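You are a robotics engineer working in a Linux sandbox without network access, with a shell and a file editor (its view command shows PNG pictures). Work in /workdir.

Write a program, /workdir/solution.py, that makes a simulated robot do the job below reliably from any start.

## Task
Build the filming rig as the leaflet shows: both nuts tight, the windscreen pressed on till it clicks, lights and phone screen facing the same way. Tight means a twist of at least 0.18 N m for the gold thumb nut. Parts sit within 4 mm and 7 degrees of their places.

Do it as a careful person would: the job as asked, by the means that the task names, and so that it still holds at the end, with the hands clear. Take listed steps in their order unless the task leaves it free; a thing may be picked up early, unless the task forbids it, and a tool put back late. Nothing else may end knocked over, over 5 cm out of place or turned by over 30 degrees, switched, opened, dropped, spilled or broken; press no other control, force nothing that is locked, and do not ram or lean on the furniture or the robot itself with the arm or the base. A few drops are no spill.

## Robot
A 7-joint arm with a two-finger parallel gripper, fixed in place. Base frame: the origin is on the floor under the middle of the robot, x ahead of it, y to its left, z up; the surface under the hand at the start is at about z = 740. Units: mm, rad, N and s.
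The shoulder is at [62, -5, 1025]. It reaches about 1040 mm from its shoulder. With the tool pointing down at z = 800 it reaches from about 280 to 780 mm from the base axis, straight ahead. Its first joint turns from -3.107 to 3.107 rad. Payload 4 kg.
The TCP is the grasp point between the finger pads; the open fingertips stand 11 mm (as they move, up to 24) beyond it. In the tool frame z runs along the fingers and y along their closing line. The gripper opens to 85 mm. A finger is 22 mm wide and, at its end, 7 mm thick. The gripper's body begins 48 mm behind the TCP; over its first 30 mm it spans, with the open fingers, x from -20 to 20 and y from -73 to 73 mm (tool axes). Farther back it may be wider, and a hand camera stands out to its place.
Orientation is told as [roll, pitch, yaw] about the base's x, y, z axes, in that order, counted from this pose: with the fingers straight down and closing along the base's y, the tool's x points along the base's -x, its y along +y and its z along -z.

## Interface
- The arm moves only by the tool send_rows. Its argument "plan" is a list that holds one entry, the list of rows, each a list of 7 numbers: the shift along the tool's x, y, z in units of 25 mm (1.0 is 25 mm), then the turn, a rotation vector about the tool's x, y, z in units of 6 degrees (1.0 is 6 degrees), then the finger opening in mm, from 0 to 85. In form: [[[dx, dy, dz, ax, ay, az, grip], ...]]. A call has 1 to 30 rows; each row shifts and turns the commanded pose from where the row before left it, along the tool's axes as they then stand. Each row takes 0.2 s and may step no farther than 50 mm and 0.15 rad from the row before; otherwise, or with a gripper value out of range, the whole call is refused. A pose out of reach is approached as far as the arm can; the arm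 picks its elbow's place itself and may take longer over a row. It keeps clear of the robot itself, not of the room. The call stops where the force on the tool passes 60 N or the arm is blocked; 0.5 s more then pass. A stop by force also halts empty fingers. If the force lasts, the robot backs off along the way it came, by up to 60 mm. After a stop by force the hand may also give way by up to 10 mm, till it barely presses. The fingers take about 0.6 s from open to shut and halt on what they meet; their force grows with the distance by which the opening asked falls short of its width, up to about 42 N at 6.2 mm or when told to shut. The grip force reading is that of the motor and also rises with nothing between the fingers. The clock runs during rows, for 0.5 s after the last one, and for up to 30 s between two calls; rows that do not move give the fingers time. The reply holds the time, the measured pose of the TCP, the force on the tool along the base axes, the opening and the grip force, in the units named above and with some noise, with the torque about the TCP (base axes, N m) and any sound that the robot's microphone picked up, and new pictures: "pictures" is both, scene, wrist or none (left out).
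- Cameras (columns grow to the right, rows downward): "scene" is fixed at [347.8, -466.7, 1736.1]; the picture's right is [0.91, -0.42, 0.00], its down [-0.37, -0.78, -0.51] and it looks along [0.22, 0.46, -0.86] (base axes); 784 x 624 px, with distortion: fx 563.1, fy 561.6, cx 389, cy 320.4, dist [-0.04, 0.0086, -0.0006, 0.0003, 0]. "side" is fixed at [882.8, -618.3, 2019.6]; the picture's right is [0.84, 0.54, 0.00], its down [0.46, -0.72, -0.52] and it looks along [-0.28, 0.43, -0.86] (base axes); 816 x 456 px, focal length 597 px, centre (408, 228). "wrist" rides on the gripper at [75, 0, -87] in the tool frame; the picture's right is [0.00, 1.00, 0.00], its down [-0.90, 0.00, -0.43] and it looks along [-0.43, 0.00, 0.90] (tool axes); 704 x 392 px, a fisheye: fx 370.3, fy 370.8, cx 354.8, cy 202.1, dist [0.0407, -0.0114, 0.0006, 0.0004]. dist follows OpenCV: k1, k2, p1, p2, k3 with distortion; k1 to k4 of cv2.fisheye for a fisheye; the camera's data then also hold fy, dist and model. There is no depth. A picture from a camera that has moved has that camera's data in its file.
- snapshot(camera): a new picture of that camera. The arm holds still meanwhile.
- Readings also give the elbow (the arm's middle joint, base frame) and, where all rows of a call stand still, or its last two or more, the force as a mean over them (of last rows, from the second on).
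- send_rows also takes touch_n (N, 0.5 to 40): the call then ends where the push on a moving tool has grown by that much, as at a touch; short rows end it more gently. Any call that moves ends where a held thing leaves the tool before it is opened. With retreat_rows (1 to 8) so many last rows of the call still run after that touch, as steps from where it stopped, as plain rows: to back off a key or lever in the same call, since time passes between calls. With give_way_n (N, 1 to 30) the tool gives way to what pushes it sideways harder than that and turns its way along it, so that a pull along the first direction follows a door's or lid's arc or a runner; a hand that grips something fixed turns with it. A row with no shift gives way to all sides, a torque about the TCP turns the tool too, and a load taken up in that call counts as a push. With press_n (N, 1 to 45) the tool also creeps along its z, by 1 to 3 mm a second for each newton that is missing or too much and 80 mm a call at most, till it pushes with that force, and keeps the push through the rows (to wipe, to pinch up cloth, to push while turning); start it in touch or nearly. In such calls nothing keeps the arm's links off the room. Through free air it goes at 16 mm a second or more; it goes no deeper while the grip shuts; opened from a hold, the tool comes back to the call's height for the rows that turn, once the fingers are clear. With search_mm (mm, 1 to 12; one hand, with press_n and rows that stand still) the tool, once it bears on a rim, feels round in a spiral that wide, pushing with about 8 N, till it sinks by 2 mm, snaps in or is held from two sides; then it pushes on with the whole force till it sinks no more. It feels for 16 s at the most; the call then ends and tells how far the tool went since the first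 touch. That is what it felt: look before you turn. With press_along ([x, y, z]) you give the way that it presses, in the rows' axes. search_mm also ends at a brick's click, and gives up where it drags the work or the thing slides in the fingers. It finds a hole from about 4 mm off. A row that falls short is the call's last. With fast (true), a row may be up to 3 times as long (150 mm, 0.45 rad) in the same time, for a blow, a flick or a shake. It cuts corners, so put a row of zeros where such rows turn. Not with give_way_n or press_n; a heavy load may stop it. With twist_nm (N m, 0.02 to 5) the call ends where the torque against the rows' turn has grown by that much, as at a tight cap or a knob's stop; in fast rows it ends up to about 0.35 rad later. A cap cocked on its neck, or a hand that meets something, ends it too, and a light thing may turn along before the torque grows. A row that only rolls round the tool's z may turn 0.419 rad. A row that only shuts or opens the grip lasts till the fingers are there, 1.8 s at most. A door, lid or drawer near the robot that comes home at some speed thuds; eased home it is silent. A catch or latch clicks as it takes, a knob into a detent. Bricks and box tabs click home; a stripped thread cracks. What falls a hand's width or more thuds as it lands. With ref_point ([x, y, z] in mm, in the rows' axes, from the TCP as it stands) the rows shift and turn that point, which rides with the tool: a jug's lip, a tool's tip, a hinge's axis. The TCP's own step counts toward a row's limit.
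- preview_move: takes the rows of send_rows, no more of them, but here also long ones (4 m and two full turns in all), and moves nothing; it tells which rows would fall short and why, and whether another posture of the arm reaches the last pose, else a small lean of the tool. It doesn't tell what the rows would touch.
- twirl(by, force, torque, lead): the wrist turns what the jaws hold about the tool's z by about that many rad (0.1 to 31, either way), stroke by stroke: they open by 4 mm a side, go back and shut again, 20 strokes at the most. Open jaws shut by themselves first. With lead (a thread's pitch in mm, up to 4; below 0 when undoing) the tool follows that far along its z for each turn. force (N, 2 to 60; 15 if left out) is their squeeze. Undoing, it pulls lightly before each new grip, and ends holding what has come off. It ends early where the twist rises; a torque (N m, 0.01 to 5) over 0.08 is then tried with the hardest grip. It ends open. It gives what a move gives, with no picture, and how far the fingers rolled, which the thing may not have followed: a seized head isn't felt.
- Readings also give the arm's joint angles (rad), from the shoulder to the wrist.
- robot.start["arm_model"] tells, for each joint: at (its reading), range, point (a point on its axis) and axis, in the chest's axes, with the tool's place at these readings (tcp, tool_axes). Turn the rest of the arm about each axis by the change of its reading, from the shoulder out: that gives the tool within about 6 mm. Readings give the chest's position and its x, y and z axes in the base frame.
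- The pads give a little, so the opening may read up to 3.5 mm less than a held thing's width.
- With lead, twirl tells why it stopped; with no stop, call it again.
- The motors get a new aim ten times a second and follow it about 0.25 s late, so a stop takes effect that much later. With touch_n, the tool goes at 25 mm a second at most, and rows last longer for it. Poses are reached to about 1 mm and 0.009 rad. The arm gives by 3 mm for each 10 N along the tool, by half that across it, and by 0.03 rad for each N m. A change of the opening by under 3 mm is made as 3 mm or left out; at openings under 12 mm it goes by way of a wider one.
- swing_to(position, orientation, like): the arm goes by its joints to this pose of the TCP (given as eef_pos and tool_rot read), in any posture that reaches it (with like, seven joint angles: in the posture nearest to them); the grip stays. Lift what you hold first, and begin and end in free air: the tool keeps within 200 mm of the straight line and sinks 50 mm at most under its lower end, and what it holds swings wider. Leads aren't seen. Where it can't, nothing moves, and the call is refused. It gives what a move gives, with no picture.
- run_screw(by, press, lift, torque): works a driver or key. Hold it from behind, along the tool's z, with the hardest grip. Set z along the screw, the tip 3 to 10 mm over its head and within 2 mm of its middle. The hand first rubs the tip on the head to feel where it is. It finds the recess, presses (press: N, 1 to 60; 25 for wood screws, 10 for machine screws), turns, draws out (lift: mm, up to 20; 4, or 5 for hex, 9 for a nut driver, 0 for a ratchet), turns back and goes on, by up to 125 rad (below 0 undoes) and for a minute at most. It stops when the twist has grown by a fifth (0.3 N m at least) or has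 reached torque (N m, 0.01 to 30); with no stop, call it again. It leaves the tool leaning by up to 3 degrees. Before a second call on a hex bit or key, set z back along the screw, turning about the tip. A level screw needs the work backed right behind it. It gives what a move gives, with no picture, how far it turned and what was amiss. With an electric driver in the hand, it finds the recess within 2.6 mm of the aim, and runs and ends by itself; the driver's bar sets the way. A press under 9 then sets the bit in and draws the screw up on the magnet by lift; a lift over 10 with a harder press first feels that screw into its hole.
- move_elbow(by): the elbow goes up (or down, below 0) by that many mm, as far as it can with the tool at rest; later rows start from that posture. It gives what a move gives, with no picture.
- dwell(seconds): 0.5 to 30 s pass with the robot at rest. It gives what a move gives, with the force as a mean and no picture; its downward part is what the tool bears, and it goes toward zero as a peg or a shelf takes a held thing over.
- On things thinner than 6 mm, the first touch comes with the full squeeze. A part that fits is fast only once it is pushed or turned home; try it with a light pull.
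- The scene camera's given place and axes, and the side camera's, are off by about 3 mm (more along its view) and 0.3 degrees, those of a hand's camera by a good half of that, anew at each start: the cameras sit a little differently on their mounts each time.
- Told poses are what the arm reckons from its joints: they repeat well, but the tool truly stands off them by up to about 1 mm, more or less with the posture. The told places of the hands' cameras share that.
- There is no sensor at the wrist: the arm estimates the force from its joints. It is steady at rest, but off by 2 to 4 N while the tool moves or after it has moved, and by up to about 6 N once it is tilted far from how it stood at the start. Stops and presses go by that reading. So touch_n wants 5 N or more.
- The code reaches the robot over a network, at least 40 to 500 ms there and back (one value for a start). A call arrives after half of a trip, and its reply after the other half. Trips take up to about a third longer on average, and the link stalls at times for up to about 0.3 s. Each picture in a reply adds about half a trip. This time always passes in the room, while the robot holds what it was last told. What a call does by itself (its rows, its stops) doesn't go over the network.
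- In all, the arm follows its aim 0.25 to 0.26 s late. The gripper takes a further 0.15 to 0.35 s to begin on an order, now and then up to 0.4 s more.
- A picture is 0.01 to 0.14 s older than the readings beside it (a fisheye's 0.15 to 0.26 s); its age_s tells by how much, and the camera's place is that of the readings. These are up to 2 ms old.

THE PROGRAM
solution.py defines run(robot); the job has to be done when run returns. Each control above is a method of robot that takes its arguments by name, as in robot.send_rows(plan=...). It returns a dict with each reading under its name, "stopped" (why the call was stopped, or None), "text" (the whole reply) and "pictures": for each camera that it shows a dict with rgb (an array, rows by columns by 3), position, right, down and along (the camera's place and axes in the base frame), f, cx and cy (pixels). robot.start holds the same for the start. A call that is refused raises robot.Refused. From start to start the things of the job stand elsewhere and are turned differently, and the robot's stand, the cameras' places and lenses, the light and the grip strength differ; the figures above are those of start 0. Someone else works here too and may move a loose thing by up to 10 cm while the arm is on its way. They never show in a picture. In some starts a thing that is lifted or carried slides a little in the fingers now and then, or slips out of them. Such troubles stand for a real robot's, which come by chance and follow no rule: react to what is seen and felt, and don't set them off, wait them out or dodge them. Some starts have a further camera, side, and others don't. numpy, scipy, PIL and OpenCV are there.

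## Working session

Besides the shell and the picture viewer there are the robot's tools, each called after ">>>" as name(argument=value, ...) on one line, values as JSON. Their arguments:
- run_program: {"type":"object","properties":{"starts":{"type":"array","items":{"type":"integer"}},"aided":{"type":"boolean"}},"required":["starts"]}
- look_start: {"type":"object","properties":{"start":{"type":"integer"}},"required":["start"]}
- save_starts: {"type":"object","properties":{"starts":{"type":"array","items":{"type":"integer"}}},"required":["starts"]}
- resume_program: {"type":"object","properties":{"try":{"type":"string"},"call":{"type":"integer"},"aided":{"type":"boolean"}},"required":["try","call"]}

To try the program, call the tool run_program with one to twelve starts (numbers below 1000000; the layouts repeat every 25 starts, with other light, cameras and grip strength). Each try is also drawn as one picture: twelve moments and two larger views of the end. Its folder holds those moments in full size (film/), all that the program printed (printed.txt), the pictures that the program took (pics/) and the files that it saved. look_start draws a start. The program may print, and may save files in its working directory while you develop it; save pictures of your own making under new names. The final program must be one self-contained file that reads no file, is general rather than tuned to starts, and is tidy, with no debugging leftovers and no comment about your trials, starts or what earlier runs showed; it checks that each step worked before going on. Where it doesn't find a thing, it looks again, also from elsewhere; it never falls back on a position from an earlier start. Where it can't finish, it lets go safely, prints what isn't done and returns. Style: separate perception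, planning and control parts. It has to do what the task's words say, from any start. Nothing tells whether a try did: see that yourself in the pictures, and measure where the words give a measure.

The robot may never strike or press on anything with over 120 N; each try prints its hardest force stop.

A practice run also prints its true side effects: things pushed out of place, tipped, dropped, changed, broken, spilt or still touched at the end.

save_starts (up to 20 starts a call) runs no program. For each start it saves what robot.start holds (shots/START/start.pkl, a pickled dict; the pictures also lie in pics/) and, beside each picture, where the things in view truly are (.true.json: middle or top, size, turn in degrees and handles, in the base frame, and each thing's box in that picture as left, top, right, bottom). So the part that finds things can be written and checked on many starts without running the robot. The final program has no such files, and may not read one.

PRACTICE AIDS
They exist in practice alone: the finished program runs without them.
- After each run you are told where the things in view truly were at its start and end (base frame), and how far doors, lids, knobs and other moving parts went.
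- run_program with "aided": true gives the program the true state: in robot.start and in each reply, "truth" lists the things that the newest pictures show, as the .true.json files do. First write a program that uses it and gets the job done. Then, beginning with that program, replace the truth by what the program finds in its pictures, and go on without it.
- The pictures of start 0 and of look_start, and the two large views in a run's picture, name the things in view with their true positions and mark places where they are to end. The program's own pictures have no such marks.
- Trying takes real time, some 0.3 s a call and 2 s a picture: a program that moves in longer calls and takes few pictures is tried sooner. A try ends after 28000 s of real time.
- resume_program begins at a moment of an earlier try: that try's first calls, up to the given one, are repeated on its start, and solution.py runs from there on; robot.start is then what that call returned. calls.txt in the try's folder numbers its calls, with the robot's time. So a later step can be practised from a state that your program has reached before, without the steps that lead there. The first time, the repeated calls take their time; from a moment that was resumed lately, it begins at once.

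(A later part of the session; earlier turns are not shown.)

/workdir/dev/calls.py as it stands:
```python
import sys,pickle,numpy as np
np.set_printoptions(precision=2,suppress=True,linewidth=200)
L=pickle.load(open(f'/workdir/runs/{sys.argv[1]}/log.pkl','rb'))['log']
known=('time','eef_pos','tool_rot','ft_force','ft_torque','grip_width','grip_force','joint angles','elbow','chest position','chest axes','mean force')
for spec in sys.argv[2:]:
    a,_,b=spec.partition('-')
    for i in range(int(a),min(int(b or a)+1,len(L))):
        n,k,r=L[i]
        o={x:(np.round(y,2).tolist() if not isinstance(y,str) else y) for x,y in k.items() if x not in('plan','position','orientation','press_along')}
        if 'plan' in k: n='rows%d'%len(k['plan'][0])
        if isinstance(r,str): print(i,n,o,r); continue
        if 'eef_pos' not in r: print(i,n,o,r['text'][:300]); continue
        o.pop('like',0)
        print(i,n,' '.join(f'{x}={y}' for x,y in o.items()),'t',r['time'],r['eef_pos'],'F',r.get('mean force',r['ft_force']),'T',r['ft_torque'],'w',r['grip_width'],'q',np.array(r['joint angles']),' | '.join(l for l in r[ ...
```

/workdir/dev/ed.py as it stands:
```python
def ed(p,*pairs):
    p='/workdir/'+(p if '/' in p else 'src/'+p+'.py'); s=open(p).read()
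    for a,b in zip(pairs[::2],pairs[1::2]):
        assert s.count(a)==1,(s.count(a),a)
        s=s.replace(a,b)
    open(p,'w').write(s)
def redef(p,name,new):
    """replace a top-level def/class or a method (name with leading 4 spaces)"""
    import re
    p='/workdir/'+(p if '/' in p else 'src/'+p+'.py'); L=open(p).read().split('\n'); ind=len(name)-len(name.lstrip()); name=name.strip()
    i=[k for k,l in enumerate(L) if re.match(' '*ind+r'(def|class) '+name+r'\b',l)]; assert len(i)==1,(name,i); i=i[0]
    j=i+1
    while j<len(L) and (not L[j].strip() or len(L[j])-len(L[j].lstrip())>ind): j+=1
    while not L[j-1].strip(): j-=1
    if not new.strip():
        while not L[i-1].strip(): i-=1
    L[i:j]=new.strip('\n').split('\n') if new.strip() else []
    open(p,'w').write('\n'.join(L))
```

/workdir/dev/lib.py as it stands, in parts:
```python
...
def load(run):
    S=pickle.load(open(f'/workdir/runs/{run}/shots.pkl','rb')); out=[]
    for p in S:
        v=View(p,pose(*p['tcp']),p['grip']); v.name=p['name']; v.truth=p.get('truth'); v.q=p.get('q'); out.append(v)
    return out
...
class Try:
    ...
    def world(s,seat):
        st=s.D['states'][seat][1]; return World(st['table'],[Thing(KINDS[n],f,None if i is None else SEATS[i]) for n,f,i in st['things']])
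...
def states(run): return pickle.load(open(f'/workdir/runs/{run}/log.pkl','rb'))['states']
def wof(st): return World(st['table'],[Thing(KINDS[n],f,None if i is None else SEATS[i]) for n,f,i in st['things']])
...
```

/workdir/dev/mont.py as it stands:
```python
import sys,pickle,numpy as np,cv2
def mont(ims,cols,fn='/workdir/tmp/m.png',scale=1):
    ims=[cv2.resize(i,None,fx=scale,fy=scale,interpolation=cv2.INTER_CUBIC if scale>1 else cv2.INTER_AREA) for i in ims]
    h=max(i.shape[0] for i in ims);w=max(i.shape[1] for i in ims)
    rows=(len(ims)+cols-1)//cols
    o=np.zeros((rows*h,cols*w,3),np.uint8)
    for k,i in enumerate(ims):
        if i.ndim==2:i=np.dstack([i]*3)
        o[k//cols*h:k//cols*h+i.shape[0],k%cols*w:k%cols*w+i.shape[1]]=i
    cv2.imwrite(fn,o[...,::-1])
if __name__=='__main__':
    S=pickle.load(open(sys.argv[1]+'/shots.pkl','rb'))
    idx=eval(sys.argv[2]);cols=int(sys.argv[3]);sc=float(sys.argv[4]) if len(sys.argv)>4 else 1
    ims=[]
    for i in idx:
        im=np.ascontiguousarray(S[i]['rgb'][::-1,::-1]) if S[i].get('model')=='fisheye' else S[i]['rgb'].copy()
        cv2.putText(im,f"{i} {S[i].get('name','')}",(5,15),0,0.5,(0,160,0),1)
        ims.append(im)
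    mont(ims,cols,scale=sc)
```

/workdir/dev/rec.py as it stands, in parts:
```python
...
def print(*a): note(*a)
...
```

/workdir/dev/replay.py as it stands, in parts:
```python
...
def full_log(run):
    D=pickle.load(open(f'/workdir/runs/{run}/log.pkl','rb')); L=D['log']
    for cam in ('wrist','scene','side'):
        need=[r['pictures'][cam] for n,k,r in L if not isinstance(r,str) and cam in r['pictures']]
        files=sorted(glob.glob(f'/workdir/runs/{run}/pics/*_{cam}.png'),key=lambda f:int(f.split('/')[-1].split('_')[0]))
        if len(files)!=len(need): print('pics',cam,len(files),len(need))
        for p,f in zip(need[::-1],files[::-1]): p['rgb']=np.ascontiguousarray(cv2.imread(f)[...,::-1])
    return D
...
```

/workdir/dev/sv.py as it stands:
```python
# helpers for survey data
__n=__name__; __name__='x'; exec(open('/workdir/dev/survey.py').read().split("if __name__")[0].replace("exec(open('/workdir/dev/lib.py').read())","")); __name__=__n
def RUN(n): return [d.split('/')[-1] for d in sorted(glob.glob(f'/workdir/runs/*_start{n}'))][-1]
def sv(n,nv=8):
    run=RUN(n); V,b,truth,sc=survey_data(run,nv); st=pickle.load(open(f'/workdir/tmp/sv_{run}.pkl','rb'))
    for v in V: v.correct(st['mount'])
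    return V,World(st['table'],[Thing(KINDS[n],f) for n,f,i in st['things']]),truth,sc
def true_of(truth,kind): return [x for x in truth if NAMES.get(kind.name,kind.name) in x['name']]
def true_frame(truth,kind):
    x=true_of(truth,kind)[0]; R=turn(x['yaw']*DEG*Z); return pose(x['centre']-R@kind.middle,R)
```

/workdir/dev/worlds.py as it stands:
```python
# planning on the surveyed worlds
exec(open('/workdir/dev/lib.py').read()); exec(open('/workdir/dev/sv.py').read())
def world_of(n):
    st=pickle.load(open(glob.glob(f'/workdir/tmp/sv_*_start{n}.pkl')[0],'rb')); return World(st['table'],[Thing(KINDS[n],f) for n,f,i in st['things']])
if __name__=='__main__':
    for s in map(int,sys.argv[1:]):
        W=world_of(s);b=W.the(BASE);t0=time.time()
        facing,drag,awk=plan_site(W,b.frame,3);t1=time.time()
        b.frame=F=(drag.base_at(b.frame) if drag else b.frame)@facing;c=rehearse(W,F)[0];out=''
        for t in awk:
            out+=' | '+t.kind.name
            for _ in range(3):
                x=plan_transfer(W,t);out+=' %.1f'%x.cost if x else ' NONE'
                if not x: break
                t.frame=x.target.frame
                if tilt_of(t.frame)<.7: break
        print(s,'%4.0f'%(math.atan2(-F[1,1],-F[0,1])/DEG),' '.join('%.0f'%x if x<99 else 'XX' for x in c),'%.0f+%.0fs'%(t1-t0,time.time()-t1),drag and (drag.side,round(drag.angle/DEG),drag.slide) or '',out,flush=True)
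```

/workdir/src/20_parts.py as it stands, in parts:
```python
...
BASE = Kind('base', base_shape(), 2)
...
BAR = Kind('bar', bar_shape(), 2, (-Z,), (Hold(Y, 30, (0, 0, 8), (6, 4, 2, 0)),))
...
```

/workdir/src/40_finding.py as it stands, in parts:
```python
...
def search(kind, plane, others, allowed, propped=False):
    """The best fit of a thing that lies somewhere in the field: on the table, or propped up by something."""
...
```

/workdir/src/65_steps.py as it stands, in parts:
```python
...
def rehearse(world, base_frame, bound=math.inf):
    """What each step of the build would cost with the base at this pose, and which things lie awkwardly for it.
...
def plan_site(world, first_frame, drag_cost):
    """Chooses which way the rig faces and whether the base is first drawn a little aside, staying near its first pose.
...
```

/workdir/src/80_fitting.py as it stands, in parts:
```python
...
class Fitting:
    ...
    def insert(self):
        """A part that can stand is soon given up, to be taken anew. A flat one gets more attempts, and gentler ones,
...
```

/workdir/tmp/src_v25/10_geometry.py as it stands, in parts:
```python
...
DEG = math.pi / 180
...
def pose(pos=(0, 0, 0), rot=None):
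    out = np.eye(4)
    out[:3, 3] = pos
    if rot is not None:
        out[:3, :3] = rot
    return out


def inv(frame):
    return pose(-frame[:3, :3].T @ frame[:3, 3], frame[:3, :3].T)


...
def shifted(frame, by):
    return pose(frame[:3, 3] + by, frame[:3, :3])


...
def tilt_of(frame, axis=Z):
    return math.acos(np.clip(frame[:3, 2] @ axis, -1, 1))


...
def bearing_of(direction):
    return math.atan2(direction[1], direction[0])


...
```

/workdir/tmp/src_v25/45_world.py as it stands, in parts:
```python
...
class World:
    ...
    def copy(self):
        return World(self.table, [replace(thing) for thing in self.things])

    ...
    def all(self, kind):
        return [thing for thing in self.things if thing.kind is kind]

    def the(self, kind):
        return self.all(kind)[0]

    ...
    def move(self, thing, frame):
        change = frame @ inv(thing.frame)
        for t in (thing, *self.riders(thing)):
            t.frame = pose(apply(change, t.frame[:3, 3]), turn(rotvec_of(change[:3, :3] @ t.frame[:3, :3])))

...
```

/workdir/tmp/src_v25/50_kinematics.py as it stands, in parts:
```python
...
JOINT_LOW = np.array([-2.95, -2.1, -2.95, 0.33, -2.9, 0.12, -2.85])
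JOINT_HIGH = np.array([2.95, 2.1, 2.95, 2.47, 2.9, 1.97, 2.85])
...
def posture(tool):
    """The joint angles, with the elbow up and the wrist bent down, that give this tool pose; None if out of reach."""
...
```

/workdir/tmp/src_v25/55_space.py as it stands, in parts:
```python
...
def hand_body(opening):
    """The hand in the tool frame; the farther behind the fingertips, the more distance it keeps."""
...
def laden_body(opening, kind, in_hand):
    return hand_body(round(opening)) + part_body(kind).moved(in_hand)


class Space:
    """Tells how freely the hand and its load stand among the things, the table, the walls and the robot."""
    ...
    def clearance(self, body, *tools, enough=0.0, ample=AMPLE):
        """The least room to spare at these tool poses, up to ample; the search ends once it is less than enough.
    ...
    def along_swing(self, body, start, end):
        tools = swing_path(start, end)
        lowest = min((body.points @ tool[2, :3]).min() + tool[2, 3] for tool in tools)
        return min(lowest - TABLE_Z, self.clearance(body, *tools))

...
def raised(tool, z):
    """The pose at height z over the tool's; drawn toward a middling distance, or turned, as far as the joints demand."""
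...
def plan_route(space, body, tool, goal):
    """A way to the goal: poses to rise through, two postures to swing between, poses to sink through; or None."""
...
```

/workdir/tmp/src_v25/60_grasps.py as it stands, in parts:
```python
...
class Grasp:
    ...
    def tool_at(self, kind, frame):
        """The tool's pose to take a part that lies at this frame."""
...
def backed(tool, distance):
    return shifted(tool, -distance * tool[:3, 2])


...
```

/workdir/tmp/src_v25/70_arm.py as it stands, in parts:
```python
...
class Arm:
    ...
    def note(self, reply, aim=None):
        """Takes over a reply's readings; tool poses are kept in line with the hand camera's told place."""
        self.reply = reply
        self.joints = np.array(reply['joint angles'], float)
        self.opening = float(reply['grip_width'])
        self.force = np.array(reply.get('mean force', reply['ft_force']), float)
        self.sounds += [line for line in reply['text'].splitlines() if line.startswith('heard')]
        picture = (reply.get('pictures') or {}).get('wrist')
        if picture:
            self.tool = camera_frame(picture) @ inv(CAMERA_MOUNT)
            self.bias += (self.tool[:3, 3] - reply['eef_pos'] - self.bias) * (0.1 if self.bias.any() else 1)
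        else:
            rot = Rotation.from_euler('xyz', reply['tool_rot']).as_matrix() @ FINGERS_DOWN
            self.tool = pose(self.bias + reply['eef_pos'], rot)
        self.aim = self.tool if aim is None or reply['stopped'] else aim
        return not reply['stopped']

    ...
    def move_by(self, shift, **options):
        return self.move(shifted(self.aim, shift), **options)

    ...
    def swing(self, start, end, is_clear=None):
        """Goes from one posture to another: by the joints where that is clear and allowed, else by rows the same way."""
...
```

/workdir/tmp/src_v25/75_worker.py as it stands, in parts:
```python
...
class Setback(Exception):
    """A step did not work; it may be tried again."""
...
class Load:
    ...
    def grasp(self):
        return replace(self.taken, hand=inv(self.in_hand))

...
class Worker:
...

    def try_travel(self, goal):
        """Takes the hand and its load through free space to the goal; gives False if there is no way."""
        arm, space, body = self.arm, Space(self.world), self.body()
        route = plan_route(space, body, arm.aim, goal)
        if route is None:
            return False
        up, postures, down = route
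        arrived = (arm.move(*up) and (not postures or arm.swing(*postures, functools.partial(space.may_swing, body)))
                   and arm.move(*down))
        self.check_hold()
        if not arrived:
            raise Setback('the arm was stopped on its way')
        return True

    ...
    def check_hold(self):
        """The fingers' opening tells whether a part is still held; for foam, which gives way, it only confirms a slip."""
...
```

```bash
cd /workdir && export OMP_NUM_THREADS=1 OPENBLAS_NUM_THREADS=1 && python3 - <<'E'
exec(open('/workdir/dev/lib.py').read())
for r in ('025_start126','025_start151'):
    W=wof(states(r)[0][1]); f,d,a=plan_site(W,W.the(BASE).frame,12); print(f[0,0],d)
E
for r in 128 142 148 168; do echo "# $r"; awk '/\] take/{t=$3" "$4} /SLIP|SHOWN/{print t, $0}' runs/025_start$r/notes.txt | cut -c1-125; done; awk -F'[][]' '$2>=285 && $2<=345' runs/025_start154/notes.txt | cut -c1-140 | head -50
```

```text
1.0 None
1.0 Drag(side=1, angle=0.0, slide=-15)
# 128
fill light [35]   load SLIP [-23.98  -0.17  11.67] [  0.09 -14.95  -0.03]  T[12.7 12.1 21.9] t44
phone cost [332]   load SLIP [-36.77   0.04 -11.28] [  0.05 -14.74  -0.08]  T[-0.  20.6 10.5] t0
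phone cost [336]   SHOWN [ 0.37 -0.11 -0.6 ] [ 0.05 -0.08  0.03]  T[ 0.2  0.3 -1.1] t41
phone cost [339]   load SLIP [-36.54   0.03 -11.34] [  0.06 -14.67  -0.09]  T[-0.4 20.  10.3] t0
phone cost [343]   SHOWN [-0.04 -0.03  0.02] [ 0.03 -0.   -0.01]  T[ 0.5 -0.5 -0.7] t41
phone cost [346]   load SLIP [-36.6    0.01 -11.38] [ -0.   -14.7   -0.01]  T[-0.6 20.3 10.1] t0
phone cost [349]   load SLIP [-36.56   0.01 -11.4 ] [ -0.01 -14.69   0.  ]  T[-0.5 20.3  9.9] t1
# 142
ring light [196]   load SLIP [-5.75 -0.5   0.77] [ 0.16 -0.03  0.08]  T[-0.8 -0.1  1. ] t3
ring light [200]   SHOWN [-10.15  -0.88   0.02] [ 0.26 -3.45  0.31]  T[-0.5  0.1  0.9] t51
fill light [235]   load SLIP [  7.1    0.45 -10.84] [-0.19 18.96  0.27]  T[ 2.3 -2.2  0.1] t0
fill light [240]   SHOWN [ 0.22 -0.01 -0.56] [-0.13  0.18  0.02]  T[-1.2 -0.4  0.4] t85
fill light [244]   load SLIP [10.08 -0.56 -6.35] [ 0.28 23.96 -0.16]  T[ 2.6 -1.8  1.2] t3
fill light [249]   SHOWN [1.85 0.02 6.46] [-0.17 -3.1  -0.05]  T[-0.7 -0.4  0.3] t83
# 148
ring light [297]   load SLIP [-0.22 -0.24  2.8 ] [ 0.13 -0.01  0.09]  T[ 0.7 -0.4  1.8] t0
ring light [301]   SHOWN [ 0.91 -0.74  6.41] [0.21 0.25 0.3 ]  T[-0.4 -0.   1.1] t28
# 168
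ring light [182]   load SLIP [-2.03  0.39  2.38] [-0.15 -0.06  0.07]  T[-0.6 -0.   1.3] t4
ring light [186]   SHOWN [-6.71  0.38  2.51] [-0.19 -4.19 -0.17]  T[-1.4  0.6  0.2] t62
microphone cost [294]   load SLIP [2.22 0.24 0.56] [-0.16  1.47 -0.04]  T[-1.6 -0.9 -4.3] t0
microphone cost [298]   SHOWN [-0.02  0.35  2.19] [-0.18 -0.02 -0.11]  T[-0.5 -1.2 -1.7] t42
[287]   refit fill light 0.49(0.68/0.75/187) [-0.11 -0.61 -0.46] [-0.06  0.08  0.44]  T[2.5 0.2 2.6] t90
[289]   refit fill light 0.43(0.58/0.75/372) [2.23 1.87 1.91] [ 0.03 -0.05  1.4 ]  T[ 0.3 -1.7  0.7] t90
[289]   NEAR fill light 0.42(0.58/0.75/341) [2.27 2.1  2.02] tilt 90  T[ 0.3 -1.9  0.6] t90
[291]   width 63.2
[292]   learn [0.47 0.09 0.06] [ 0.02  0.08 -0.15]  T[-4.2 -2.1 -1.8] t93
[297]   load SLIP [-4.88 -0.04 13.49] [ 0.11 12.   -0.09]  T[ 2.3  0.9 10.1] t5
[297]   host bar 0.74(0.78/1.00/124) [ 0.57 -0.11  0.13] [-0.09  0.03  0.06]  T[ 0.2 -2.   0.3] t0
[302]   SHOWN None
[306]   SHOWN None
[310]   load SLIP [1.26 0.01 2.56] [-0.05  4.98  0.06]  T[ 4.  -1.3  9.5] t16
[310]   host bar 0.79(0.82/1.00/188) [-0.09  0.03  0.21] [ 0.03 -0.02 -0.01]  T[ 0.3 -2.   0.1] t0
[314]   SHOWN None
[318]   SHOWN None
[322]   load  [0.12 0.   0.  ] [ 0.    0.   -0.01]  T[ 5.1 -1.1  8.8] t21
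[322]   host bar 0.80(0.82/1.00/261) [-0.06  0.06  0.25] [ 0.05 -0.03 -0.01]  T[ 0.4 -2.1 -0.2] t0
[324]   enter True ((0, 0),) [True, False] short 3.94 [ 1.78 -0.79]
[330]     push 20 felt 18.4 over floor 6.7
[330]   home False 3.74
[333]   seated fill light 0.16(0.23/0.73/117) [ 0.71 -0.2   2.74] [ 0.11 -0.02 -0.25]  T[146.4  -5.8 -97.2] t91
[339]   PRESSED fill light 20.0 short -10.28 []
[344]   PRESSED fill light 27.0 short -9.58 []
[345]   seated fill light 0.07(0.11/0.69/224) [-0.98  0.1   0.23] [ 1.32 -0.43 -0.68]  T[146.4  -5.8 -97.2] t91
[345] Setback: the fill light is not where it should be.
```

```bash
cd /workdir && export OMP_NUM_THREADS=1 OPENBLAS_NUM_THREADS=1 && cat dev/replay.py | cut -c1-200; awk -F'[][]' '$2>=240 && $2<=287' runs/025_start154/notes.txt | cut -c1-140 | head -20; grep -n "learn" runs/025_start128/notes.txt | cut -c1-12 | tr '\n' ' '; grep -n "learn" runs/025_start142/notes.txt | cut -c1-12 | tr '\n' ' '
```

```text
# replay(run, own=True) -> runs the try's own solution.py (or the present src) on its recorded replies
import pickle,glob,sys,cv2,numpy as np
sys.path.insert(0,'/workdir/dev')
def full_log(run):
    D=pickle.load(open(f'/workdir/runs/{run}/log.pkl','rb')); L=D['log']
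    for cam in ('wrist','scene','side'):
        need=[r['pictures'][cam] for n,k,r in L if not isinstance(r,str) and cam in r['pictures']]
        files=sorted(glob.glob(f'/workdir/runs/{run}/pics/*_{cam}.png'),key=lambda f:int(f.split('/')[-1].split('_')[0]))
        if len(files)!=len(need): print('pics',cam,len(files),len(need))
        for p,f in zip(need[::-1],files[::-1]): p['rgb']=np.ascontiguousarray(cv2.imread(f)[...,::-1])
    return D
class Player:
    class Refused(Exception): pass
    def __init__(s,L,upto): s.L=L;s.i=0;s.start=L[0][2];s.upto=upto
    def __getattr__(s,name):
        def call(**k):
            s.i+=1
            if s.i>=len(s.L) or s.i>s.upto: raise KeyboardInterrupt
            n,k0,r=s.L[s.i]
            if n!=name or set(k)!=set(k0): print('DIVERGED at',s.i,name,n); raise KeyboardInterrupt
            if isinstance(r,str): raise s.Refused(r)
            return r
        return call
def program(run,own=True):
    G={'__name__':'sol'}; import types; m=types.ModuleType('sol'); sys.modules['sol']=m; G=m.__dict__
    if own: exec(compile(open(f'/workdir/runs/{run}/solution.py').read(),f'/workdir/runs/{run}/solution.py','exec'),G)
    else:
        for f in sorted(glob.glob('/workdir/src/*.py'))+['/workdir/dev/rec.py']: exec(compile(open(f).read(),f,'exec'),G)
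        G['STOP']=99
    return G
def replay(run,G,seat=None,upto=1e9,echo=True):
    import base64
    D=full_log(run); P=Player(D['log'],upto); G['STATE']=D['state0']; G['DEV']['echo']=True
    if not echo: G['_print']=lambda *a:None
    if seat is not None:
        n,s=D['states'][seat]; G['STATE']=base64.b64encode(pickle.dumps(s)); P.i=n; P.start=D['log'][n][2]; G['DEV']['log']+=[None]*n
    G['run'](P); return G['DEV']['worker']
[243]     push 24 felt 22.4 over floor 3.0
[243]   home True 0.04
[246]   seated microphone mount 0.80(0.84/1.00/123) [-0.28 -0.35  0.18] [-0.08 -0.38  0.2 ]  T[ 0.5 -1.6  0.2] t0
[246] === seat 5 fill light t 879.7 cpu 86.86
[246] take fill light cost 3.19 w 62 tilt 32 up-tilt 60
[251]   refit fill light 0.55(0.75/0.75/194) [ 0.86  0.43 -2.09] [-0.06 -0.02 -0.98]  T[-1.  -1.2  2.3] t90
[253]   refit fill light 0.44(0.60/0.75/378) [-0.61  0.44  0.61] [ 0.01  0.05 -0.03]  T[-0.3 -1.6  1.7] t90
[253]   NEAR fill light 0.44(0.60/0.75/379) [-0.56  0.49  0.89] tilt 90  T[-0.4 -1.6  1.4] t90
[257] Setback: the fingers missed the fill light.
[257] REVIEW
[275]   refit rig 0.60(0.74/0.80/2134) [-0.44  0.2   0.36] [-0.16 -0.62  0.04]  T[ 2.  -2.4 10.1] t0
[275]   refit fill light 0.10(0.14/0.75/222) [-4.44 -6.86 -0.04] [ 0.   -0.   -9.62]  T[-31.9  -3.7   1.7] t90
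[275]   NEAR fill light 0.44(0.60/0.75/218) [-33.59  -7.82   1.7 ] tilt 90  T[-2.7 -2.8 -0. ] t90
[275]   CHANGES [['fill light'], []]
[280]   refit rig 0.61(0.76/0.81/1273) [ 0.2  -0.   -0.52] [0.04 0.   0.01]  T[ 1.8 -2.4 10.6] t0
[280]   seated microphone mount 0.75(0.78/0.98/278) [-0.18 -0.07 -0.24] [-0.11  0.37  0.29]  T[ 1.2 -1.9  0.1] t0
[280]   host microphone mount 0.75(0.78/0.98/278) [ 0.03  0.01 -0.23] [-0.02  0.08  0.07]  T[ 1.1 -1.9  0.3] t0
[280]   host microphone mount 0.71(0.76/0.96/278) [-0.04 -0.21 -1.61] [0.01 0.11 0.01]  T[ 1.2 -1.7 -0.3] t0
[280]   host microphone mount 0.66(0.69/0.97/278) [-0.12 -0.51 -2.79] [ 0.01  0.15 -0.22]  T[ 1.3 -1.4 -1.1] t0
[280]   host microphone mount 0.41(0.46/0.92/280) [-0.14 -0.53 -0.8 ] [ 0.12 -0.    0.84]  T[ 1.3 -1.4 -6.1] t0
9:[29]   lea 24:[61]   le 33:[82]   le 48:[114]   l 62:[137]   l 78:[161]   l 95:[186]   l 109:[211]    126:[252]    140:[277]    155:[303]    169:[328]    190:[375]    205:[409]    220:[435]    11:[29]   le 25:[55]   le 39:[78]   le 55:[103]   l 71:[127]   l 87:[163]   l 102:[189]    123:[230]    143:[281]    159:[315]    174:[342]    189:[372]    206:[407]    
```

```bash
cd /workdir && export OMP_NUM_THREADS=1 OPENBLAS_NUM_THREADS=1 && cat > dev/mp.py <<'E'
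# mp.py COLS SCALE RUN:CALL[s][:x0,y0,x1,y1]...
import sys; sys.path.insert(0,'/workdir/dev')
from replay import *; from mont import mont
ims=[];C={}
for a in sys.argv[3:]:
    r,i,*c=a.split(':')
    if r not in C: C={r:full_log(r)['log']}
    im=np.ascontiguousarray(C[r][int(i.rstrip('s'))][2]['pictures']['scene' if i[-1]=='s' else 'wrist']['rgb'])
    if c: x0,y0,x1,y1=map(int,c[0].split(',')); im=im[y0:y1,x0:x1].copy()
    cv2.putText(im,r[-3:]+':'+i,(3,12),0,.4,(0,160,0),1); ims.append(im)
mont(ims,int(sys.argv[1]),scale=float(sys.argv[2]))
E
c=190,100,520,392; python3 dev/mp.py 4 1 025_start128:328:$c 025_start128:332:$c 025_start142:230:$c 025_start142:235:$c 025_start128:29:$c 025_start128:35:$c 025_start154:292:$c 025_start154:297:$c
```

```text
(no output)
```

View /workdir/tmp/m.png

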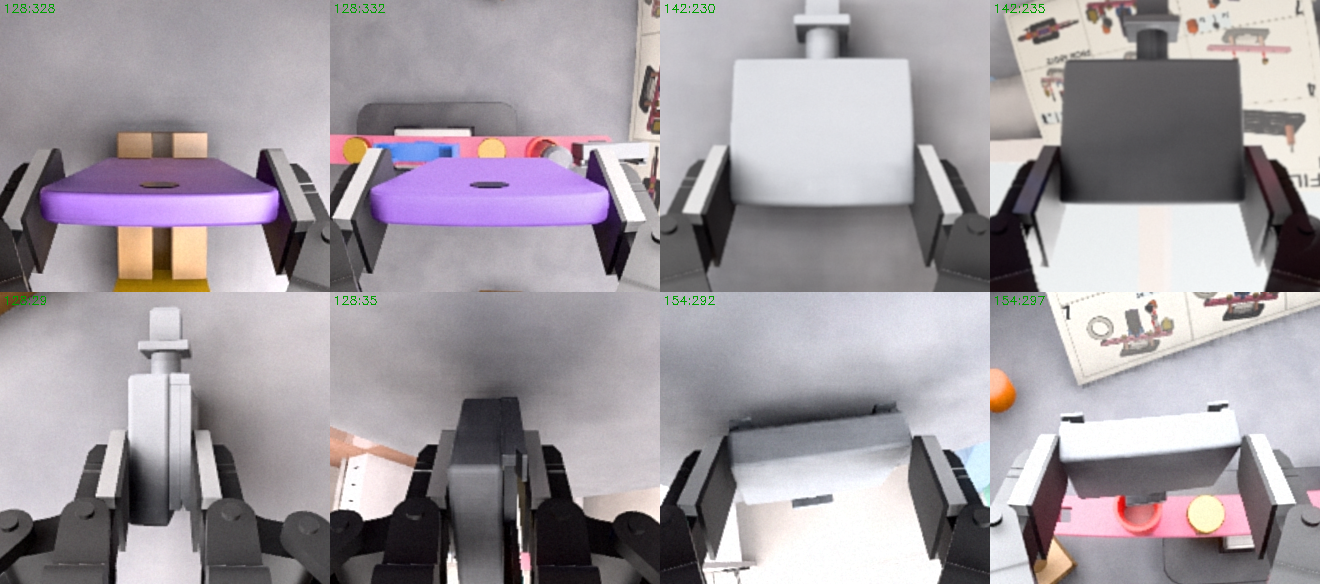

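```bash
cd /workdir && export OMP_NUM_THREADS=1 OPENBLAS_NUM_THREADS=1 && sed -n 4,26p runs/025_start128/notes.txt | cut -c1-130; python3 dev/calls.py 025_start128 27-35 | cut -c1-170; python3 dev/calls.py 025_start154 253-257 | cut -c1-170; grep -n "take fill" runs/025*/notes.txt | cut -c15-120; cat dev/loadset.py | cut -c1-220
```

```text
[19] site (np.float64(1.0), None, ['fill light']) cpu 46.28
[19] take fill light cost 4.39 w 20.4 tilt 32 up-tilt 60
[24]   refit fill light 0.49(0.66/0.75/277) [0.08 0.38 0.03] [-0.1   0.04  0.63]  T[ 0.1 -0.  -0.2] t90
[26]   refit fill light 0.48(0.65/0.75/525) [-0.05 -0.2   0.34] [ 0.02 -0.03 -0.1 ]  T[ 0.1  0.2 -0.5] t90
[28]   width 21.1
[29]   learn [-0.19 -0.43  0.13] [ 0.08 -0.26 -0.44]  T[-1.7 -3.1 -0.7] t90
[30] lay down
[35]   load SLIP [-23.98  -0.17  11.67] [  0.09 -14.95  -0.03]  T[12.7 12.1 21.9] t44
[37]   load  [-0.07 -0.01 -0.  ] [ 0.   -0.03 -0.03]  T[ 9.6 15.5 21.4] t47
[39]   load  [-0.07 -0.02 -0.  ] [ 0.01 -0.01 -0.  ]  T[10.6 15.6 21.2] t48
[45] Setback: the fill light is not where it should be.
[50]   NEAR fill light 0.46(0.62/0.75/427) [ 26.44 -19.49  30.02] tilt 90  T[-1.   0.7 -0.3] t90
[50] site (np.float64(1.0), None, ['fill light']) cpu 59.77
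[50] take fill light cost 4.39 w 20.4 tilt 32 up-tilt 60
[56]   refit fill light 0.49(0.67/0.75/179) [-1.7  -0.18 -0.21] [ 0.02 -0.04  0.03]  T[ 0.7  0.9 -0.1] t90
[56]   refit thumb nut 0.00(0.05/0.00/34) [-0.75 -2.18 -0.02] [-0. -0.  0.]  T[ 0.2  1.9 -0.4] t0
[56]   NEAR thumb nut 0.07(0.34/0.26/31) [66.77 56.99  8.19] tilt 16  T[-67.4 -57.3  -8.7] t0
[56]   CHANGES [[], ['thumb nut']]
[58]   refit fill light 0.48(0.65/0.75/372) [1.16 0.19 0.78] [ 0.   -0.05 -0.01]  T[-0.5  0.7 -0.9] t90
[60]   width 20.5
[61]   learn [-0.55 -0.15 -0.06] [-0.23 -0.13  0.92]  T[-0.1  0.1 -1. ] t90
[62] lay down
[67]   load  [-0.   -0.04  0.07] [0.01 0.11 0.21]  T[ 0.9 -0.1 -1.4] t1
27 rows7 touch_n=14 t 83.3 [436.4, -248.3, 807.9] F [0.2, 1.2, -0.5] T [-0.35, 0.06, -0.19] w 36.3 q [-0.9   0.59 -0.1   2.3  -2.15  0.35  2.46] joints allow a turn about
28 rows2  t 84.9 [436.5, -248.2, 808.0] F [0.2, 1.25, -0.51] T [-0.38, 0.04, -0.22] w 21.1 q [-0.9   0.59 -0.1   2.3  -2.15  0.35  2.46] joints allow a turn about the too
29 rows2 pictures=wrist t 85.9 [436.6, -248.2, 808.0] F [0.11, 1.19, -0.63] T [-0.41, 0.03, -0.22] w 21.1 q [-0.9   0.59 -0.1   2.3  -2.15  0.35  2.46] joints allow a tur
30 rows5  t 87.5 [436.4, -247.7, 836.5] F [-0.5, 0.4, -1.2] T [-0.31, 0.12, -0.01] w 21.1 q [-1.03  0.53 -0.27  2.28 -1.98  0.23  2.29] joints allow a turn about the tool
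31 rows4  t 90.3 [436.8, -248.1, 957.1] F [-0.1, 0.5, -0.8] T [-0.2, 0.12, 0.01] w 21.1 q [-1.79  0.67 -1.46  2.11 -2.19 -0.55  2.48] joints allow a turn about the tool's
32 rows14  t 93.7 [354.2, -131.8, 871.9] F [-0.1, 0.7, -0.1] T [-0.07, 0.03, 0.05] w 21.1 q [-1.2   1.03 -1.5   1.95 -2.22 -1.46  2.95] joints allow a turn about the tool
33 rows14  t 95.9 [342.4, -186.9, 898.4] F [1.3, -0.3, 0.0] T [0.25, 0.08, -0.23] w 21.1 q [-0.88  1.18 -1.49  1.87 -2.04 -2.05  3.06] out of reach, approached as far as 
34 rows5  t 97.4 [365.7, -147.1, 783.1] F [-0.6, -0.8, 5.1] T [0.28, -0.11, -0.32] w 20.5 q [-0.7   1.31 -1.23  1.85 -1.93 -1.83  2.96] joints allow a turn about the tool
35 rows2 pictures=wrist t 98.4 [366.1, -146.9, 782.5] F [-0.46, -0.39, 5.06] T [0.41, -0.09, -0.37] w 20.5 q [-0.7   1.31 -1.23  1.85 -1.93 -1.83  2.97] joints allow a tu
253 rows2 pictures=wrist t 894.1 [470.4, -313.6, 815.4] F [-1.05, -1.08, -0.31] T [-0.02, -0.16, -0.24] w 78.0 q [-0.35  0.9   0.02  1.4   0.54  1.15 -1.95] joints allow 
254 rows8 touch_n=14 t 902.1 [451.9, -332.2, 771.4] F [0.3, -0.2, 0.1] T [0.06, 0.04, 0.05] w 78.0 q [-0.38  0.96  0.05  1.44  0.55  1.05 -1.98] joints allow a turn about
255 rows2  t 904.0 [453.2, -331.9, 772.0] F [0.92, 0.52, 1.58] T [-0.17, 0.1, -0.02] w 0.0 q [-0.38  0.96  0.05  1.44  0.55  1.05 -1.98] joints allow a turn about the too
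256 rows2  t 905.8 [453.0, -331.7, 771.8] F [0.33, 0.33, 0.43] T [-0.1, -0.04, -0.02] w 78.0 q [-0.37  0.96  0.05  1.44  0.55  1.05 -1.98] joints allow a turn about the t
257 rows4  t 907.2 [470.8, -313.5, 815.3] F [-0.1, -0.3, -0.5] T [-0.06, 0.05, -0.21] w 78.0 q [-0.35  0.9   0.02  1.4   0.54  1.16 -1.96] joints allow a turn about the t
126/notes.txt:18:[57] take fill light cost 0.01 w 62 tilt 8 up-tilt 98
126/notes.txt:111:[228] take fill light cost 0.64 w 62 tilt 45 up-tilt 45
128/notes.txt:5:[19] take fill light cost 4.39 w 20.4 tilt 32 up-tilt 60
128/notes.txt:17:[50] take fill light cost 4.39 w 20.4 tilt 32 up-tilt 60
128/notes.txt:105:[202] take fill light cost 0.01 w 62 tilt 8 up-tilt 8
142/notes.txt:118:[221] take fill light cost 0.49 w 62 tilt 38 up-tilt 52
148/notes.txt:117:[233] take fill light cost 0.08 w 62 tilt 18 up-tilt 8
151/notes.txt:18:[57] take fill light cost 0.05 w 62 tilt 15 up-tilt 105
151/notes.txt:167:[376] take fill light cost 1.18 w 62 tilt 60 up-tilt 30
154/notes.txt:19:[71] take fill light cost 0.01 w 62 tilt 7 up-tilt 98
154/notes.txt:110:[246] take fill light cost 3.19 w 62 tilt 32 up-tilt 60
154/notes.txt:130:[280] take fill light cost 3.17 w 62 tilt 39 up-tilt 52
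154/notes.txt:133:[284] take fill light cost 3.32 w 62 tilt 39 up-tilt 52
154/notes.txt:159:[351] take fill light cost 3.24 w 62 tilt 24 up-tilt 112
154/notes.txt:170:[371] take fill light cost 1.0 w 62 tilt 54 up-tilt 38
154/notes.txt:212:[457] take fill light cost 0.82 w 62 tilt 46 up-tilt 45
154/notes.txt:218:[464] take fill light cost 0.82 w 62 tilt 46 up-tilt 45
154/notes.txt:228:[483] take fill light cost 0.01 w 62 tilt 8 up-tilt 8
168/notes.txt:119:[223] take fill light cost 0.0 w 62 tilt 0 up-tilt 90
168/notes.txt:128:[243] take fill light cost 0.64 w 62 tilt 45 up-tilt 45
# collects held-part pictures of runs into tmp/loads/RUN.pkl
exec(open('/workdir/dev/lib.py').read())
import os; os.makedirs('/workdir/tmp/loads',exist_ok=True)
TN = {'base':'rig base','bar':'rig bar','microphone':'pencil mic','phone':'purple phone','leaflet':'rig leaflet'}
for run in sys.argv[1:]:
    T=Try(run); out=[]
    for o in T.D['loads']:
        k=KINDS[o['kind']]; pics=[]
        for i in o['calls']:
            r=T.L[i][2]; v=T.view(i); m=apply(v.tool@o['in_hand'],k.middle)
            c=[t for t in r.get('truth') or [] if TN.get(k.name,k.name) in t['name']]
            t=min(c,key=lambda t:norm(m-t['centre'])) if c else None
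            pics.append(dict(call=i,pic=r['pictures']['wrist'],opening=r['grip_width'],centre=t and apply(inv(v.tool),t['centre']),tilt=t and t['tilt']))
        out.append(dict(run=run,kind=k.name,in_hand=o['in_hand'],mount=T.D['states']['end'][1]['mount'],pics=pics))
        c0=pics[0]['centre']
        d=[(p['call'],(p['centre']-c0).round().astype(int).tolist()) for p in pics[1:] if p['centre'] is not None and c0 is not None and norm(p['centre']-c0)>2.2]
        if d: print(run,k.name,pics[0]['call'],d[:4])
    pickle.dump(out,open(f'/workdir/tmp/loads/{run}.pkl','wb'))
```

```bash
cd /workdir && export OMP_NUM_THREADS=1 OPENBLAS_NUM_THREADS=1 && cat src/50_kinematics.py && python3 - <<'E'
import glob,pickle,re,collections
import numpy as np
L=pickle.load(open('runs/025_start128/log.pkl','rb'))['log']
print([l for l in L[33][2]['text'].splitlines() if not re.match(r'(time|eef|tool_rot|ft_|grip|joint ang|elbow|chest)',l)], L[33][2]['stopped'], [k for k in L[33][2]])
C=collections.Counter(); ex=collections.defaultdict(list)
for f in sorted(glob.glob('runs/02[2-5]*/log.pkl')):
    L=pickle.load(open(f,'rb'))['log']; big=[]
    for i,(n,k,r) in enumerate(L):
        if isinstance(r,str): key='REF '+re.sub(r'[-\d.]+','#',r)[:90]; C[key]+=1; continue
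        if abs(r['joint angles'][2])>0.9: big.append(i)
        for l in r['text'].splitlines():
            if re.search('reach|short|limit',l) and 'joints allow' not in l:
                key=re.sub(r'[-\d.]+','#',l)[:110]; C[key]+=1; ex[key].append((f[5:17],i))
    print(f[5:17],'q3 big',len(big),big[:6])
for k,v in C.items(): print(v,k,ex[k][:8])
E
```

```text
# =====================================================================================
# Planning: the arm's postures
# =====================================================================================

UPPER_ARM, FOREARM, WRIST_TO_TCP = 420.8, 314.3, 309.5
JOINT_LOW = np.array([-2.95, -2.1, -2.95, 0.33, -2.9, 0.12, -2.85])
JOINT_HIGH = np.array([2.95, 2.1, 2.95, 2.47, 2.9, 1.97, 2.85])
FINGERS_DOWN = np.diag([-1.0, 1.0, -1.0])


def tool_of(joints):
    """Where the tool stands at these joint angles."""
    q = joints
    upper = turn(q[0] * Z) @ turn(q[1] * Y)
    fore = upper @ turn(-q[2] * Z) @ turn(q[3] * Y)
    hand = fore @ turn(-q[4] * Z) @ turn(q[5] * Y) @ turn((math.pi - q[6]) * Z)
    return pose(SHOULDER + UPPER_ARM * upper[:, 2] + FOREARM * fore[:, 2] + WRIST_TO_TCP * hand[:, 2], hand)


def posture(tool):
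    """The joint angles, with the elbow up and the wrist bent down, that give this tool pose; None if out of reach."""
    x, y, z = tool[:3, 3] - WRIST_TO_TCP * tool[:3, 2] - SHOULDER
    bend = (x * x + y * y + z * z - UPPER_ARM ** 2 - FOREARM ** 2) / (2 * UPPER_ARM * FOREARM)
    if not math.cos(JOINT_HIGH[3]) < bend < math.cos(JOINT_LOW[3]) or math.hypot(x, y) < 130:
        return None
    q1, q4 = math.atan2(y, x), math.acos(bend)
    q2 = math.atan2(math.hypot(x, y), z) - math.atan2(FOREARM * math.sin(q4), UPPER_ARM + FOREARM * bend)
    m = turn(-(q2 + q4) * Y) @ turn(-q1 * Z) @ tool[:3, :3]
    q = np.array([q1, q2, 0, q4, -math.atan2(m[1, 2], m[0, 2]), math.acos(min(m[2, 2], 1)), math.atan2(m[2, 1], m[2, 0])])
    return q if ((q > JOINT_LOW) & (q < JOINT_HIGH)).all() else None


def strain_of(joints):
    """Grows as the joints near the ends of their ranges, and as the wrist straightens or bends outward."""
    slack = np.minimum(joints - JOINT_LOW, JOINT_HIGH - joints) / np.array([1, 1, 1, 0.4, 1.2, 0.45, 1.2])
    return float(np.maximum(1 - slack, 0) ** 2 @ (1, 1, 1, 1, 1, 2.5, 1) + 2 * max(abs(joints[4]) - 1.4, 0))


def strain_along(*tools):
    """The greatest strain on the way through these tool poses; infinite if the arm cannot go that way."""
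    chain = []
    for tool in tools:
        joints = posture(tool)
        if joints is None or (chain and np.abs(joints - chain[-1]).max() > 1.0):
            return math.inf
        chain.append(joints)
    return max(map(strain_of, chain))


def blend(a, b, share):
    """The pose that lies this share of the way from a to b."""
    rotvec = rotvec_of(b[:3, :3] @ a[:3, :3].T)
    return pose(a[:3, 3] + share * (b[:3, 3] - a[:3, 3]), turn(share * rotvec) @ a[:3, :3])


def camera_stand(eye, bearing, lean):
    """The tool pose that puts the hand camera at the eye, leaning from straight down toward the bearing."""
    along = heading(bearing) * math.sin(lean) - Z * math.cos(lean)
    right = heading(bearing - math.pi / 2)
    return pose(eye, np.array([right, np.cross(along, right), along]).T) @ inv(CAMERA_MOUNT)
['out of reach, approached as far as the arm can: row 8 (row 8: joint 6, 7 at its end (1 is at the shoulder); short by 7.0 mm and 0.035 rad)', "joints allow a turn about the tool's z of: [6.283, 0.0]"] None ['stopped', 'text', 'time', 'eef_pos', 'tool_rot', 'ft_force', 'ft_torque', 'grip_width', 'grip_force', 'joint angles', 'elbow', 'out of reach, approached as far as the arm can', "joints allow a turn about the tool's z of", 'chest position', 'chest axes', 'truth', 'pictures', 'real']
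022_start125 q3 big 2 [0, 1]
022_start142 q3 big 2 [139, 140]
023_start125 q3 big 3 [0, 1, 124]
023_start126 q3 big 0 []
023_start128 q3 big 21 [31, 32, 33, 34, 35, 36]
023_start130 q3 big 4 [125, 126, 148, 149]
023_start142 q3 big 2 [114, 115]
023_start143 q3 big 2 [135, 136]
023_start148 q3 big 0 []
023_start149 q3 big 1 [267]
024_start150 q3 big 0 []
024_start151 q3 big 0 []
024_start154 q3 big 8 [0, 1, 69, 71, 72, 73]
024_start161 q3 big 0 []
024_start168 q3 big 0 []
024_start171 q3 big 0 []Traceback (most recent call last):
  File "<stdin>", line 10, in <module>
KeyError: 'joint angles'
```

```bash
cd /workdir && export OMP_NUM_THREADS=1 OPENBLAS_NUM_THREADS=1 && cat > dev/reach.py <<'E'
import glob,pickle,re,collections,sys
import numpy as np
C=collections.Counter(); ex=collections.defaultdict(list)
for f in sorted(glob.glob('runs/%s/log.pkl'%sys.argv[1])):
    L=pickle.load(open(f,'rb'))['log']; big=[]
    for i,(n,k,r) in enumerate(L):
        if isinstance(r,str): key='REF '+re.sub(r'[-\d.]+','#',r)[:90]; C[key]+=1; continue
        if i>3 and abs(r.get('joint angles',[0]*7)[2])>0.9: big.append(i)
        for l in r['text'].splitlines():
            if re.search('reach|short|limit',l) and 'joints allow' not in l and 'torque asked' not in l:
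                key=re.sub(r'[-\d.]+','#',l)[:40]; C[key]+=1; ex[key].append((f[5:17],i))
    if big: print(f[5:17],'q3 big',len(big),big[:6])
for k,v in C.items(): print(v,k,ex[k][:8])
E
python3 dev/reach.py '02[2-5]*' | tail -12; for a in "024_start154 66-75" "023_start130 123-127"; do python3 dev/calls.py $a | sed -E 's/F \[.*w /w /; s/joints allow.*//' ; done
```

```text
023_start130 q3 big 4 [125, 126, 148, 149]
023_start142 q3 big 2 [114, 115]
023_start143 q3 big 2 [135, 136]
023_start149 q3 big 1 [267]
024_start154 q3 big 6 [69, 71, 72, 73, 75, 77]
025_start128 q3 big 20 [31, 32, 33, 34, 35, 36]
025_start142 q3 big 2 [112, 113]
025_start151 q3 big 1 [388]
025_start154 q3 big 11 [651, 652, 653, 654, 655, 656]
025_start168 q3 big 2 [114, 115]
61 REF it found no way there; nothing moved []
9 out of reach, approached as far as the a [('023_start128', 33), ('023_start128', 37), ('023_start128', 40), ('023_start128', 42), ('025_start128', 33), ('025_start128', 36), ('025_start128', 38), ('025_start128', 40)]
66 rows2  t 156.8 [606.8, 388.5, 814.7] w a turn about the tool's z of: [5.411, -3.316]
67 rows2 pictures=wrist t 157.8 [606.8, 388.5, 814.6] w a turn about the tool's z of: [5.411, -3.316]
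68 rows5  t 159.5 [607.0, 389.1, 841.8] w a turn about the tool's z of: [5.411, -3.316]
69 rows11  t 163.1 [606.3, 388.9, 1155.1] w a turn about the tool's z of: [3.665, -3.142]
70 swing_to {'like': [0.19, 0.39, 0.0, 1.33, 0.63, 0.99, 1.23]} it found no way there; nothing moved
71 rows20  t 167.8 [684.9, -35.1, 1133.1] w a turn about the tool's z of: [2.269, -4.363]
72 rows21  t 172.8 [474.7, -366.2, 1153.9] w a turn about the tool's z of: [1.047, -5.585]
73 rows3 pictures=both t 174.0 [475.2, -365.9, 1154.9] w a turn about the tool's z of: [1.047, -5.585]
74 swing_to {'like': [0.19, 0.39, 0.0, 1.33, 0.63, 0.99, 1.23]} it found no way there; nothing moved
75 rows21  t 179.2 [684.5, -35.0, 1133.7] w a turn about the tool's z of: [2.269, -4.363]
123 rows1  t 243.9 [465.5, 211.0, 875.6] w a turn about the tool's z of: [3.491, -4.538]
124 rows16 touch_n=8 t 246.5 [465.4, 211.1, 855.3] w lies on the row's line, as far along as the tool got
125 twirl by=31 force=20 torque=0.3 lead=1.25 t 308.8 [465.7, 211.3, 852.9] w 41.0 q [ 1.07  0.73  0.94  1.77 -0.68  1.   -3.07] fingers rolled: 15.708 | strokes: 6
126 twirl by=31 force=20 torque=0.3 lead=1.25 t 381.3 [466.5, 211.2, 850.1] w 41.0 q [ 1.05  0.73  0.92  1.77 -0.68  1.   -3.06] fingers rolled: 15.708 | strokes: 6
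127 twirl by=31 force=20 torque=0.3 lead=1.25 t 429.9 [466.1, 211.0, 849.6] w 41.0 q [ 0.57  0.58  0.15  1.75 -0.12  0.83 -0.79] fingers rolled: 6.51 | strokes: 5 | stopped: the twist at the wrist rose to the torque asked for
```

```bash
cd /workdir && export OMP_NUM_THREADS=1 OPENBLAS_NUM_THREADS=1 && cat > tmp/e.py <<'E'
import sys; sys.path.insert(0,'dev')
from ed import *
ed('50_kinematics','''    """The joint angles, with the elbow up and the wrist bent down, that give this tool pose; None if out of reach."""''',
'''    """The joint angles, with the elbow up and the wrist bent down, that give this tool pose.
    None if it is out of reach, or where the wrist would tip over to the other side."""''',
'''    return q if ((q > JOINT_LOW) & (q < JOINT_HIGH)).all() else None''',
'''    return q if ((q > JOINT_LOW) & (q < JOINT_HIGH)).all() and (m[0, 2] > 0.05 or abs(m[1, 2]) > 0.48) else None''')
ed('70_arm','''        self.aim = self.tool if aim is None or reply['stopped'] else aim
        return not reply['stopped']''','''        arrived = not reply['stopped'] and 'out of reach' not in reply['text']
        self.aim = aim if arrived and aim is not None else self.tool
        return arrived''')
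redef('75_worker','    try_travel','''
    def untwist(self):
        """The arm may tip its wrist over by itself; then it rises until it has room to swing back. Tells whether it had."""
        arm, space, twisted = self.arm, Space(self.world), self.arm.joints[5] < 0
        for _ in range(6 if twisted else 0):
            here = raised(arm.aim, 0)
            if here is not None and space.along_swing(self.body(), arm.joints, posture(here)) > 10:
                arm.swing(arm.joints, posture(here))
                break
            arm.move_by(50 * Z)
        return twisted

    def try_travel(self, goal):
        """Takes the hand and its load through free space to the goal; gives False if there is no way."""
        arm, space, body = self.arm, Space(self.world), self.body()
        for _ in range(2):
            route = plan_route(space, body, arm.aim, goal)
            if route is None:
                return False
            up, postures, down = route
            arrived = arm.move(*up)
            if not (postures and self.untwist()):
                break
        arrived = (arrived and (not postures or arm.swing(*postures, functools.partial(space.may_swing, body)))
                   and arm.move(*down))
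        self.check_hold()
        if not arrived:
            raise Setback('the arm was stopped on its way')
        return True
''')
E
python3 tmp/e.py; cat > dev/wall.sh <<'E'
#!/bin/bash
cd /workdir; export OMP_NUM_THREADS=1 OPENBLAS_NUM_THREADS=1
python3 dev/worlds.py $(seq 100 111) > tmp/w1.txt 2>&1 &  python3 dev/worlds.py $(seq 112 123) > tmp/w2.txt 2>&1; wait; cat tmp/w1.txt tmp/w2.txt
E
chmod +x dev/wall.sh; cat tmp/w1.txt tmp/w2.txt | sed -E 's/[0-9]+\+[0-9]+s//' > tmp/wold.txt; dev/wall.sh | sed -E 's/[0-9]+\+[0-9]+s//' | diff tmp/wold.txt - | grep '^>' ; python3 - <<'E'
exec(open('/workdir/dev/lib.py').read())
_h=hemmed_in
def hemmed_in(world,thing,grasp):
    rig = Space(world, *(other for other in world.things if not other.seat)); tool = grasp.tool_at(thing.kind, thing.frame)
    print(thing.kind.name,grasp.cost,grasp.opening,[round(rig.clearance(hand_body(round(grasp.opening)),t),1) for t in (tool, backed(tool,25),shifted(tool,28*Z))],rig.clearance(laden_body(grasp.width,thing.kind,inv(grasp.hand)),*(shifted(tool,d*Z) for d in range(28,120,18))),round(tilt_of(tool,-Z)/DEG))
    return _h(world,thing,grasp)
S=states('025_start126')
for k in (0,4,8):
    W=wof(S[k][1]); print(W.the(BASE).frame[:3,3],bearing_of(W.the(BASE).frame[:3,0])/DEG, W.the(BAR).frame[:3,3],bearing_of(W.the(BAR).frame[:3,0])/DEG,np.round(rehearse(W,W.the(BASE).frame)[0]))
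E
```

```text
> 101   -1 0 2 0 0 6 6 0 0 1 1 3 0 0  (1, 10, 0)  | microphone mount 9.3 | fill light 9.4 5.5
> 103  -87 0 0 0 0 1 6 0 1 0 1 4 0 1    | fill light 11.7 6.6
> 104  170 0 0 0 0 5 6 0 2 1 0 0 0 1  (1, -10, 0)  | fill light 10.3 6.5
> 111   10 0 0 0 6 1 6 0 1 0 1 0 1 0  (1, 10, 28)  | thumb nut 3.6 | fill light 9.4 5.8
> 112   -3 1 0 0 0 0 4 1 0 0 1 0 1 1  (-1, -10, 0) 
> 115  170 1 0 0 6 7 6 0 0 0 0 0 0 0  (1, -10, 0)  | thumb nut 3.5 | microphone mount 3.5 | fill light 5.3
> 117  153 1 2 0 0 1 6 0 1 1 0 1 0 0    | fill light NONE
> 122  -41 0 1 0 0 0 6 0 1 0 1 0 0 2  (1, -10, 0)  | fill light 8.9 5.2
> 123 -161 6 0 0 6 2 1 0 0 3 0 0 0 0    | battery 6.2 | thumb nut 3.6
ring light 3.4969760873813265e-06 34.4 [30.0, 30.0, 30.0] 30.0 0
microphone 0.3000061446113711 37.6 [np.float64(0.1), np.float64(6.5), np.float64(8.9)] 8.03595172273542 0
phone 0.7205986776254947 25 [30.0, 30.0, 30.0] 30.0 30
light filter 4.150064407738639 39.5 [np.float64(12.2), np.float64(16.4), np.float64(16.6)] 16.492429506213718 1
pop shield 0.014838844851490588 22 [30.0, 30.0, 30.0] 30.0 8
[547.71 217.4  741.73] 88.22763208543464 [705.27 388.87 742.72] 88.4215175996124 [ 0.  2.  0.  0.  0.  3.  0.  0. 22.  1.  5.  0.  0.]
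ring light 3.4969760873813265e-06 34.4 [30.0, 30.0, 30.0] 30.0 0
phone 0.7205986776254947 25 [30.0, 30.0, 30.0] 30.0 30
light filter 4.150064407738639 39.5 [np.float64(10.1), np.float64(15.2), np.float64(15.7)] 15.612872594666175 1
pop shield 0.014838844851490588 22 [30.0, 30.0, 30.0] 30.0 8
[547.46 216.66 741.57] 88.07572055760565 [548.12 218.11 809.54] 88.09330987344094 [  0.   4.   0.   0. 100.   1.   5.   0.   0.]
phone 0.7205986776254947 25 [30.0, 30.0, 30.0] 30.0 30
light filter 4.150064407738639 39.5 [np.float64(11.4), np.float64(16.3), np.float64(16.5)] 16.386155666451113 1
pop shield 0.014838844851490588 22 [30.0, 30.0, 30.0] 30.0 8
[547.46 216.66 741.57] 88.07572055760565 [548.69 216.95 808.82] 87.95616269789137 [100.   1.   5.   0.   0.]
```

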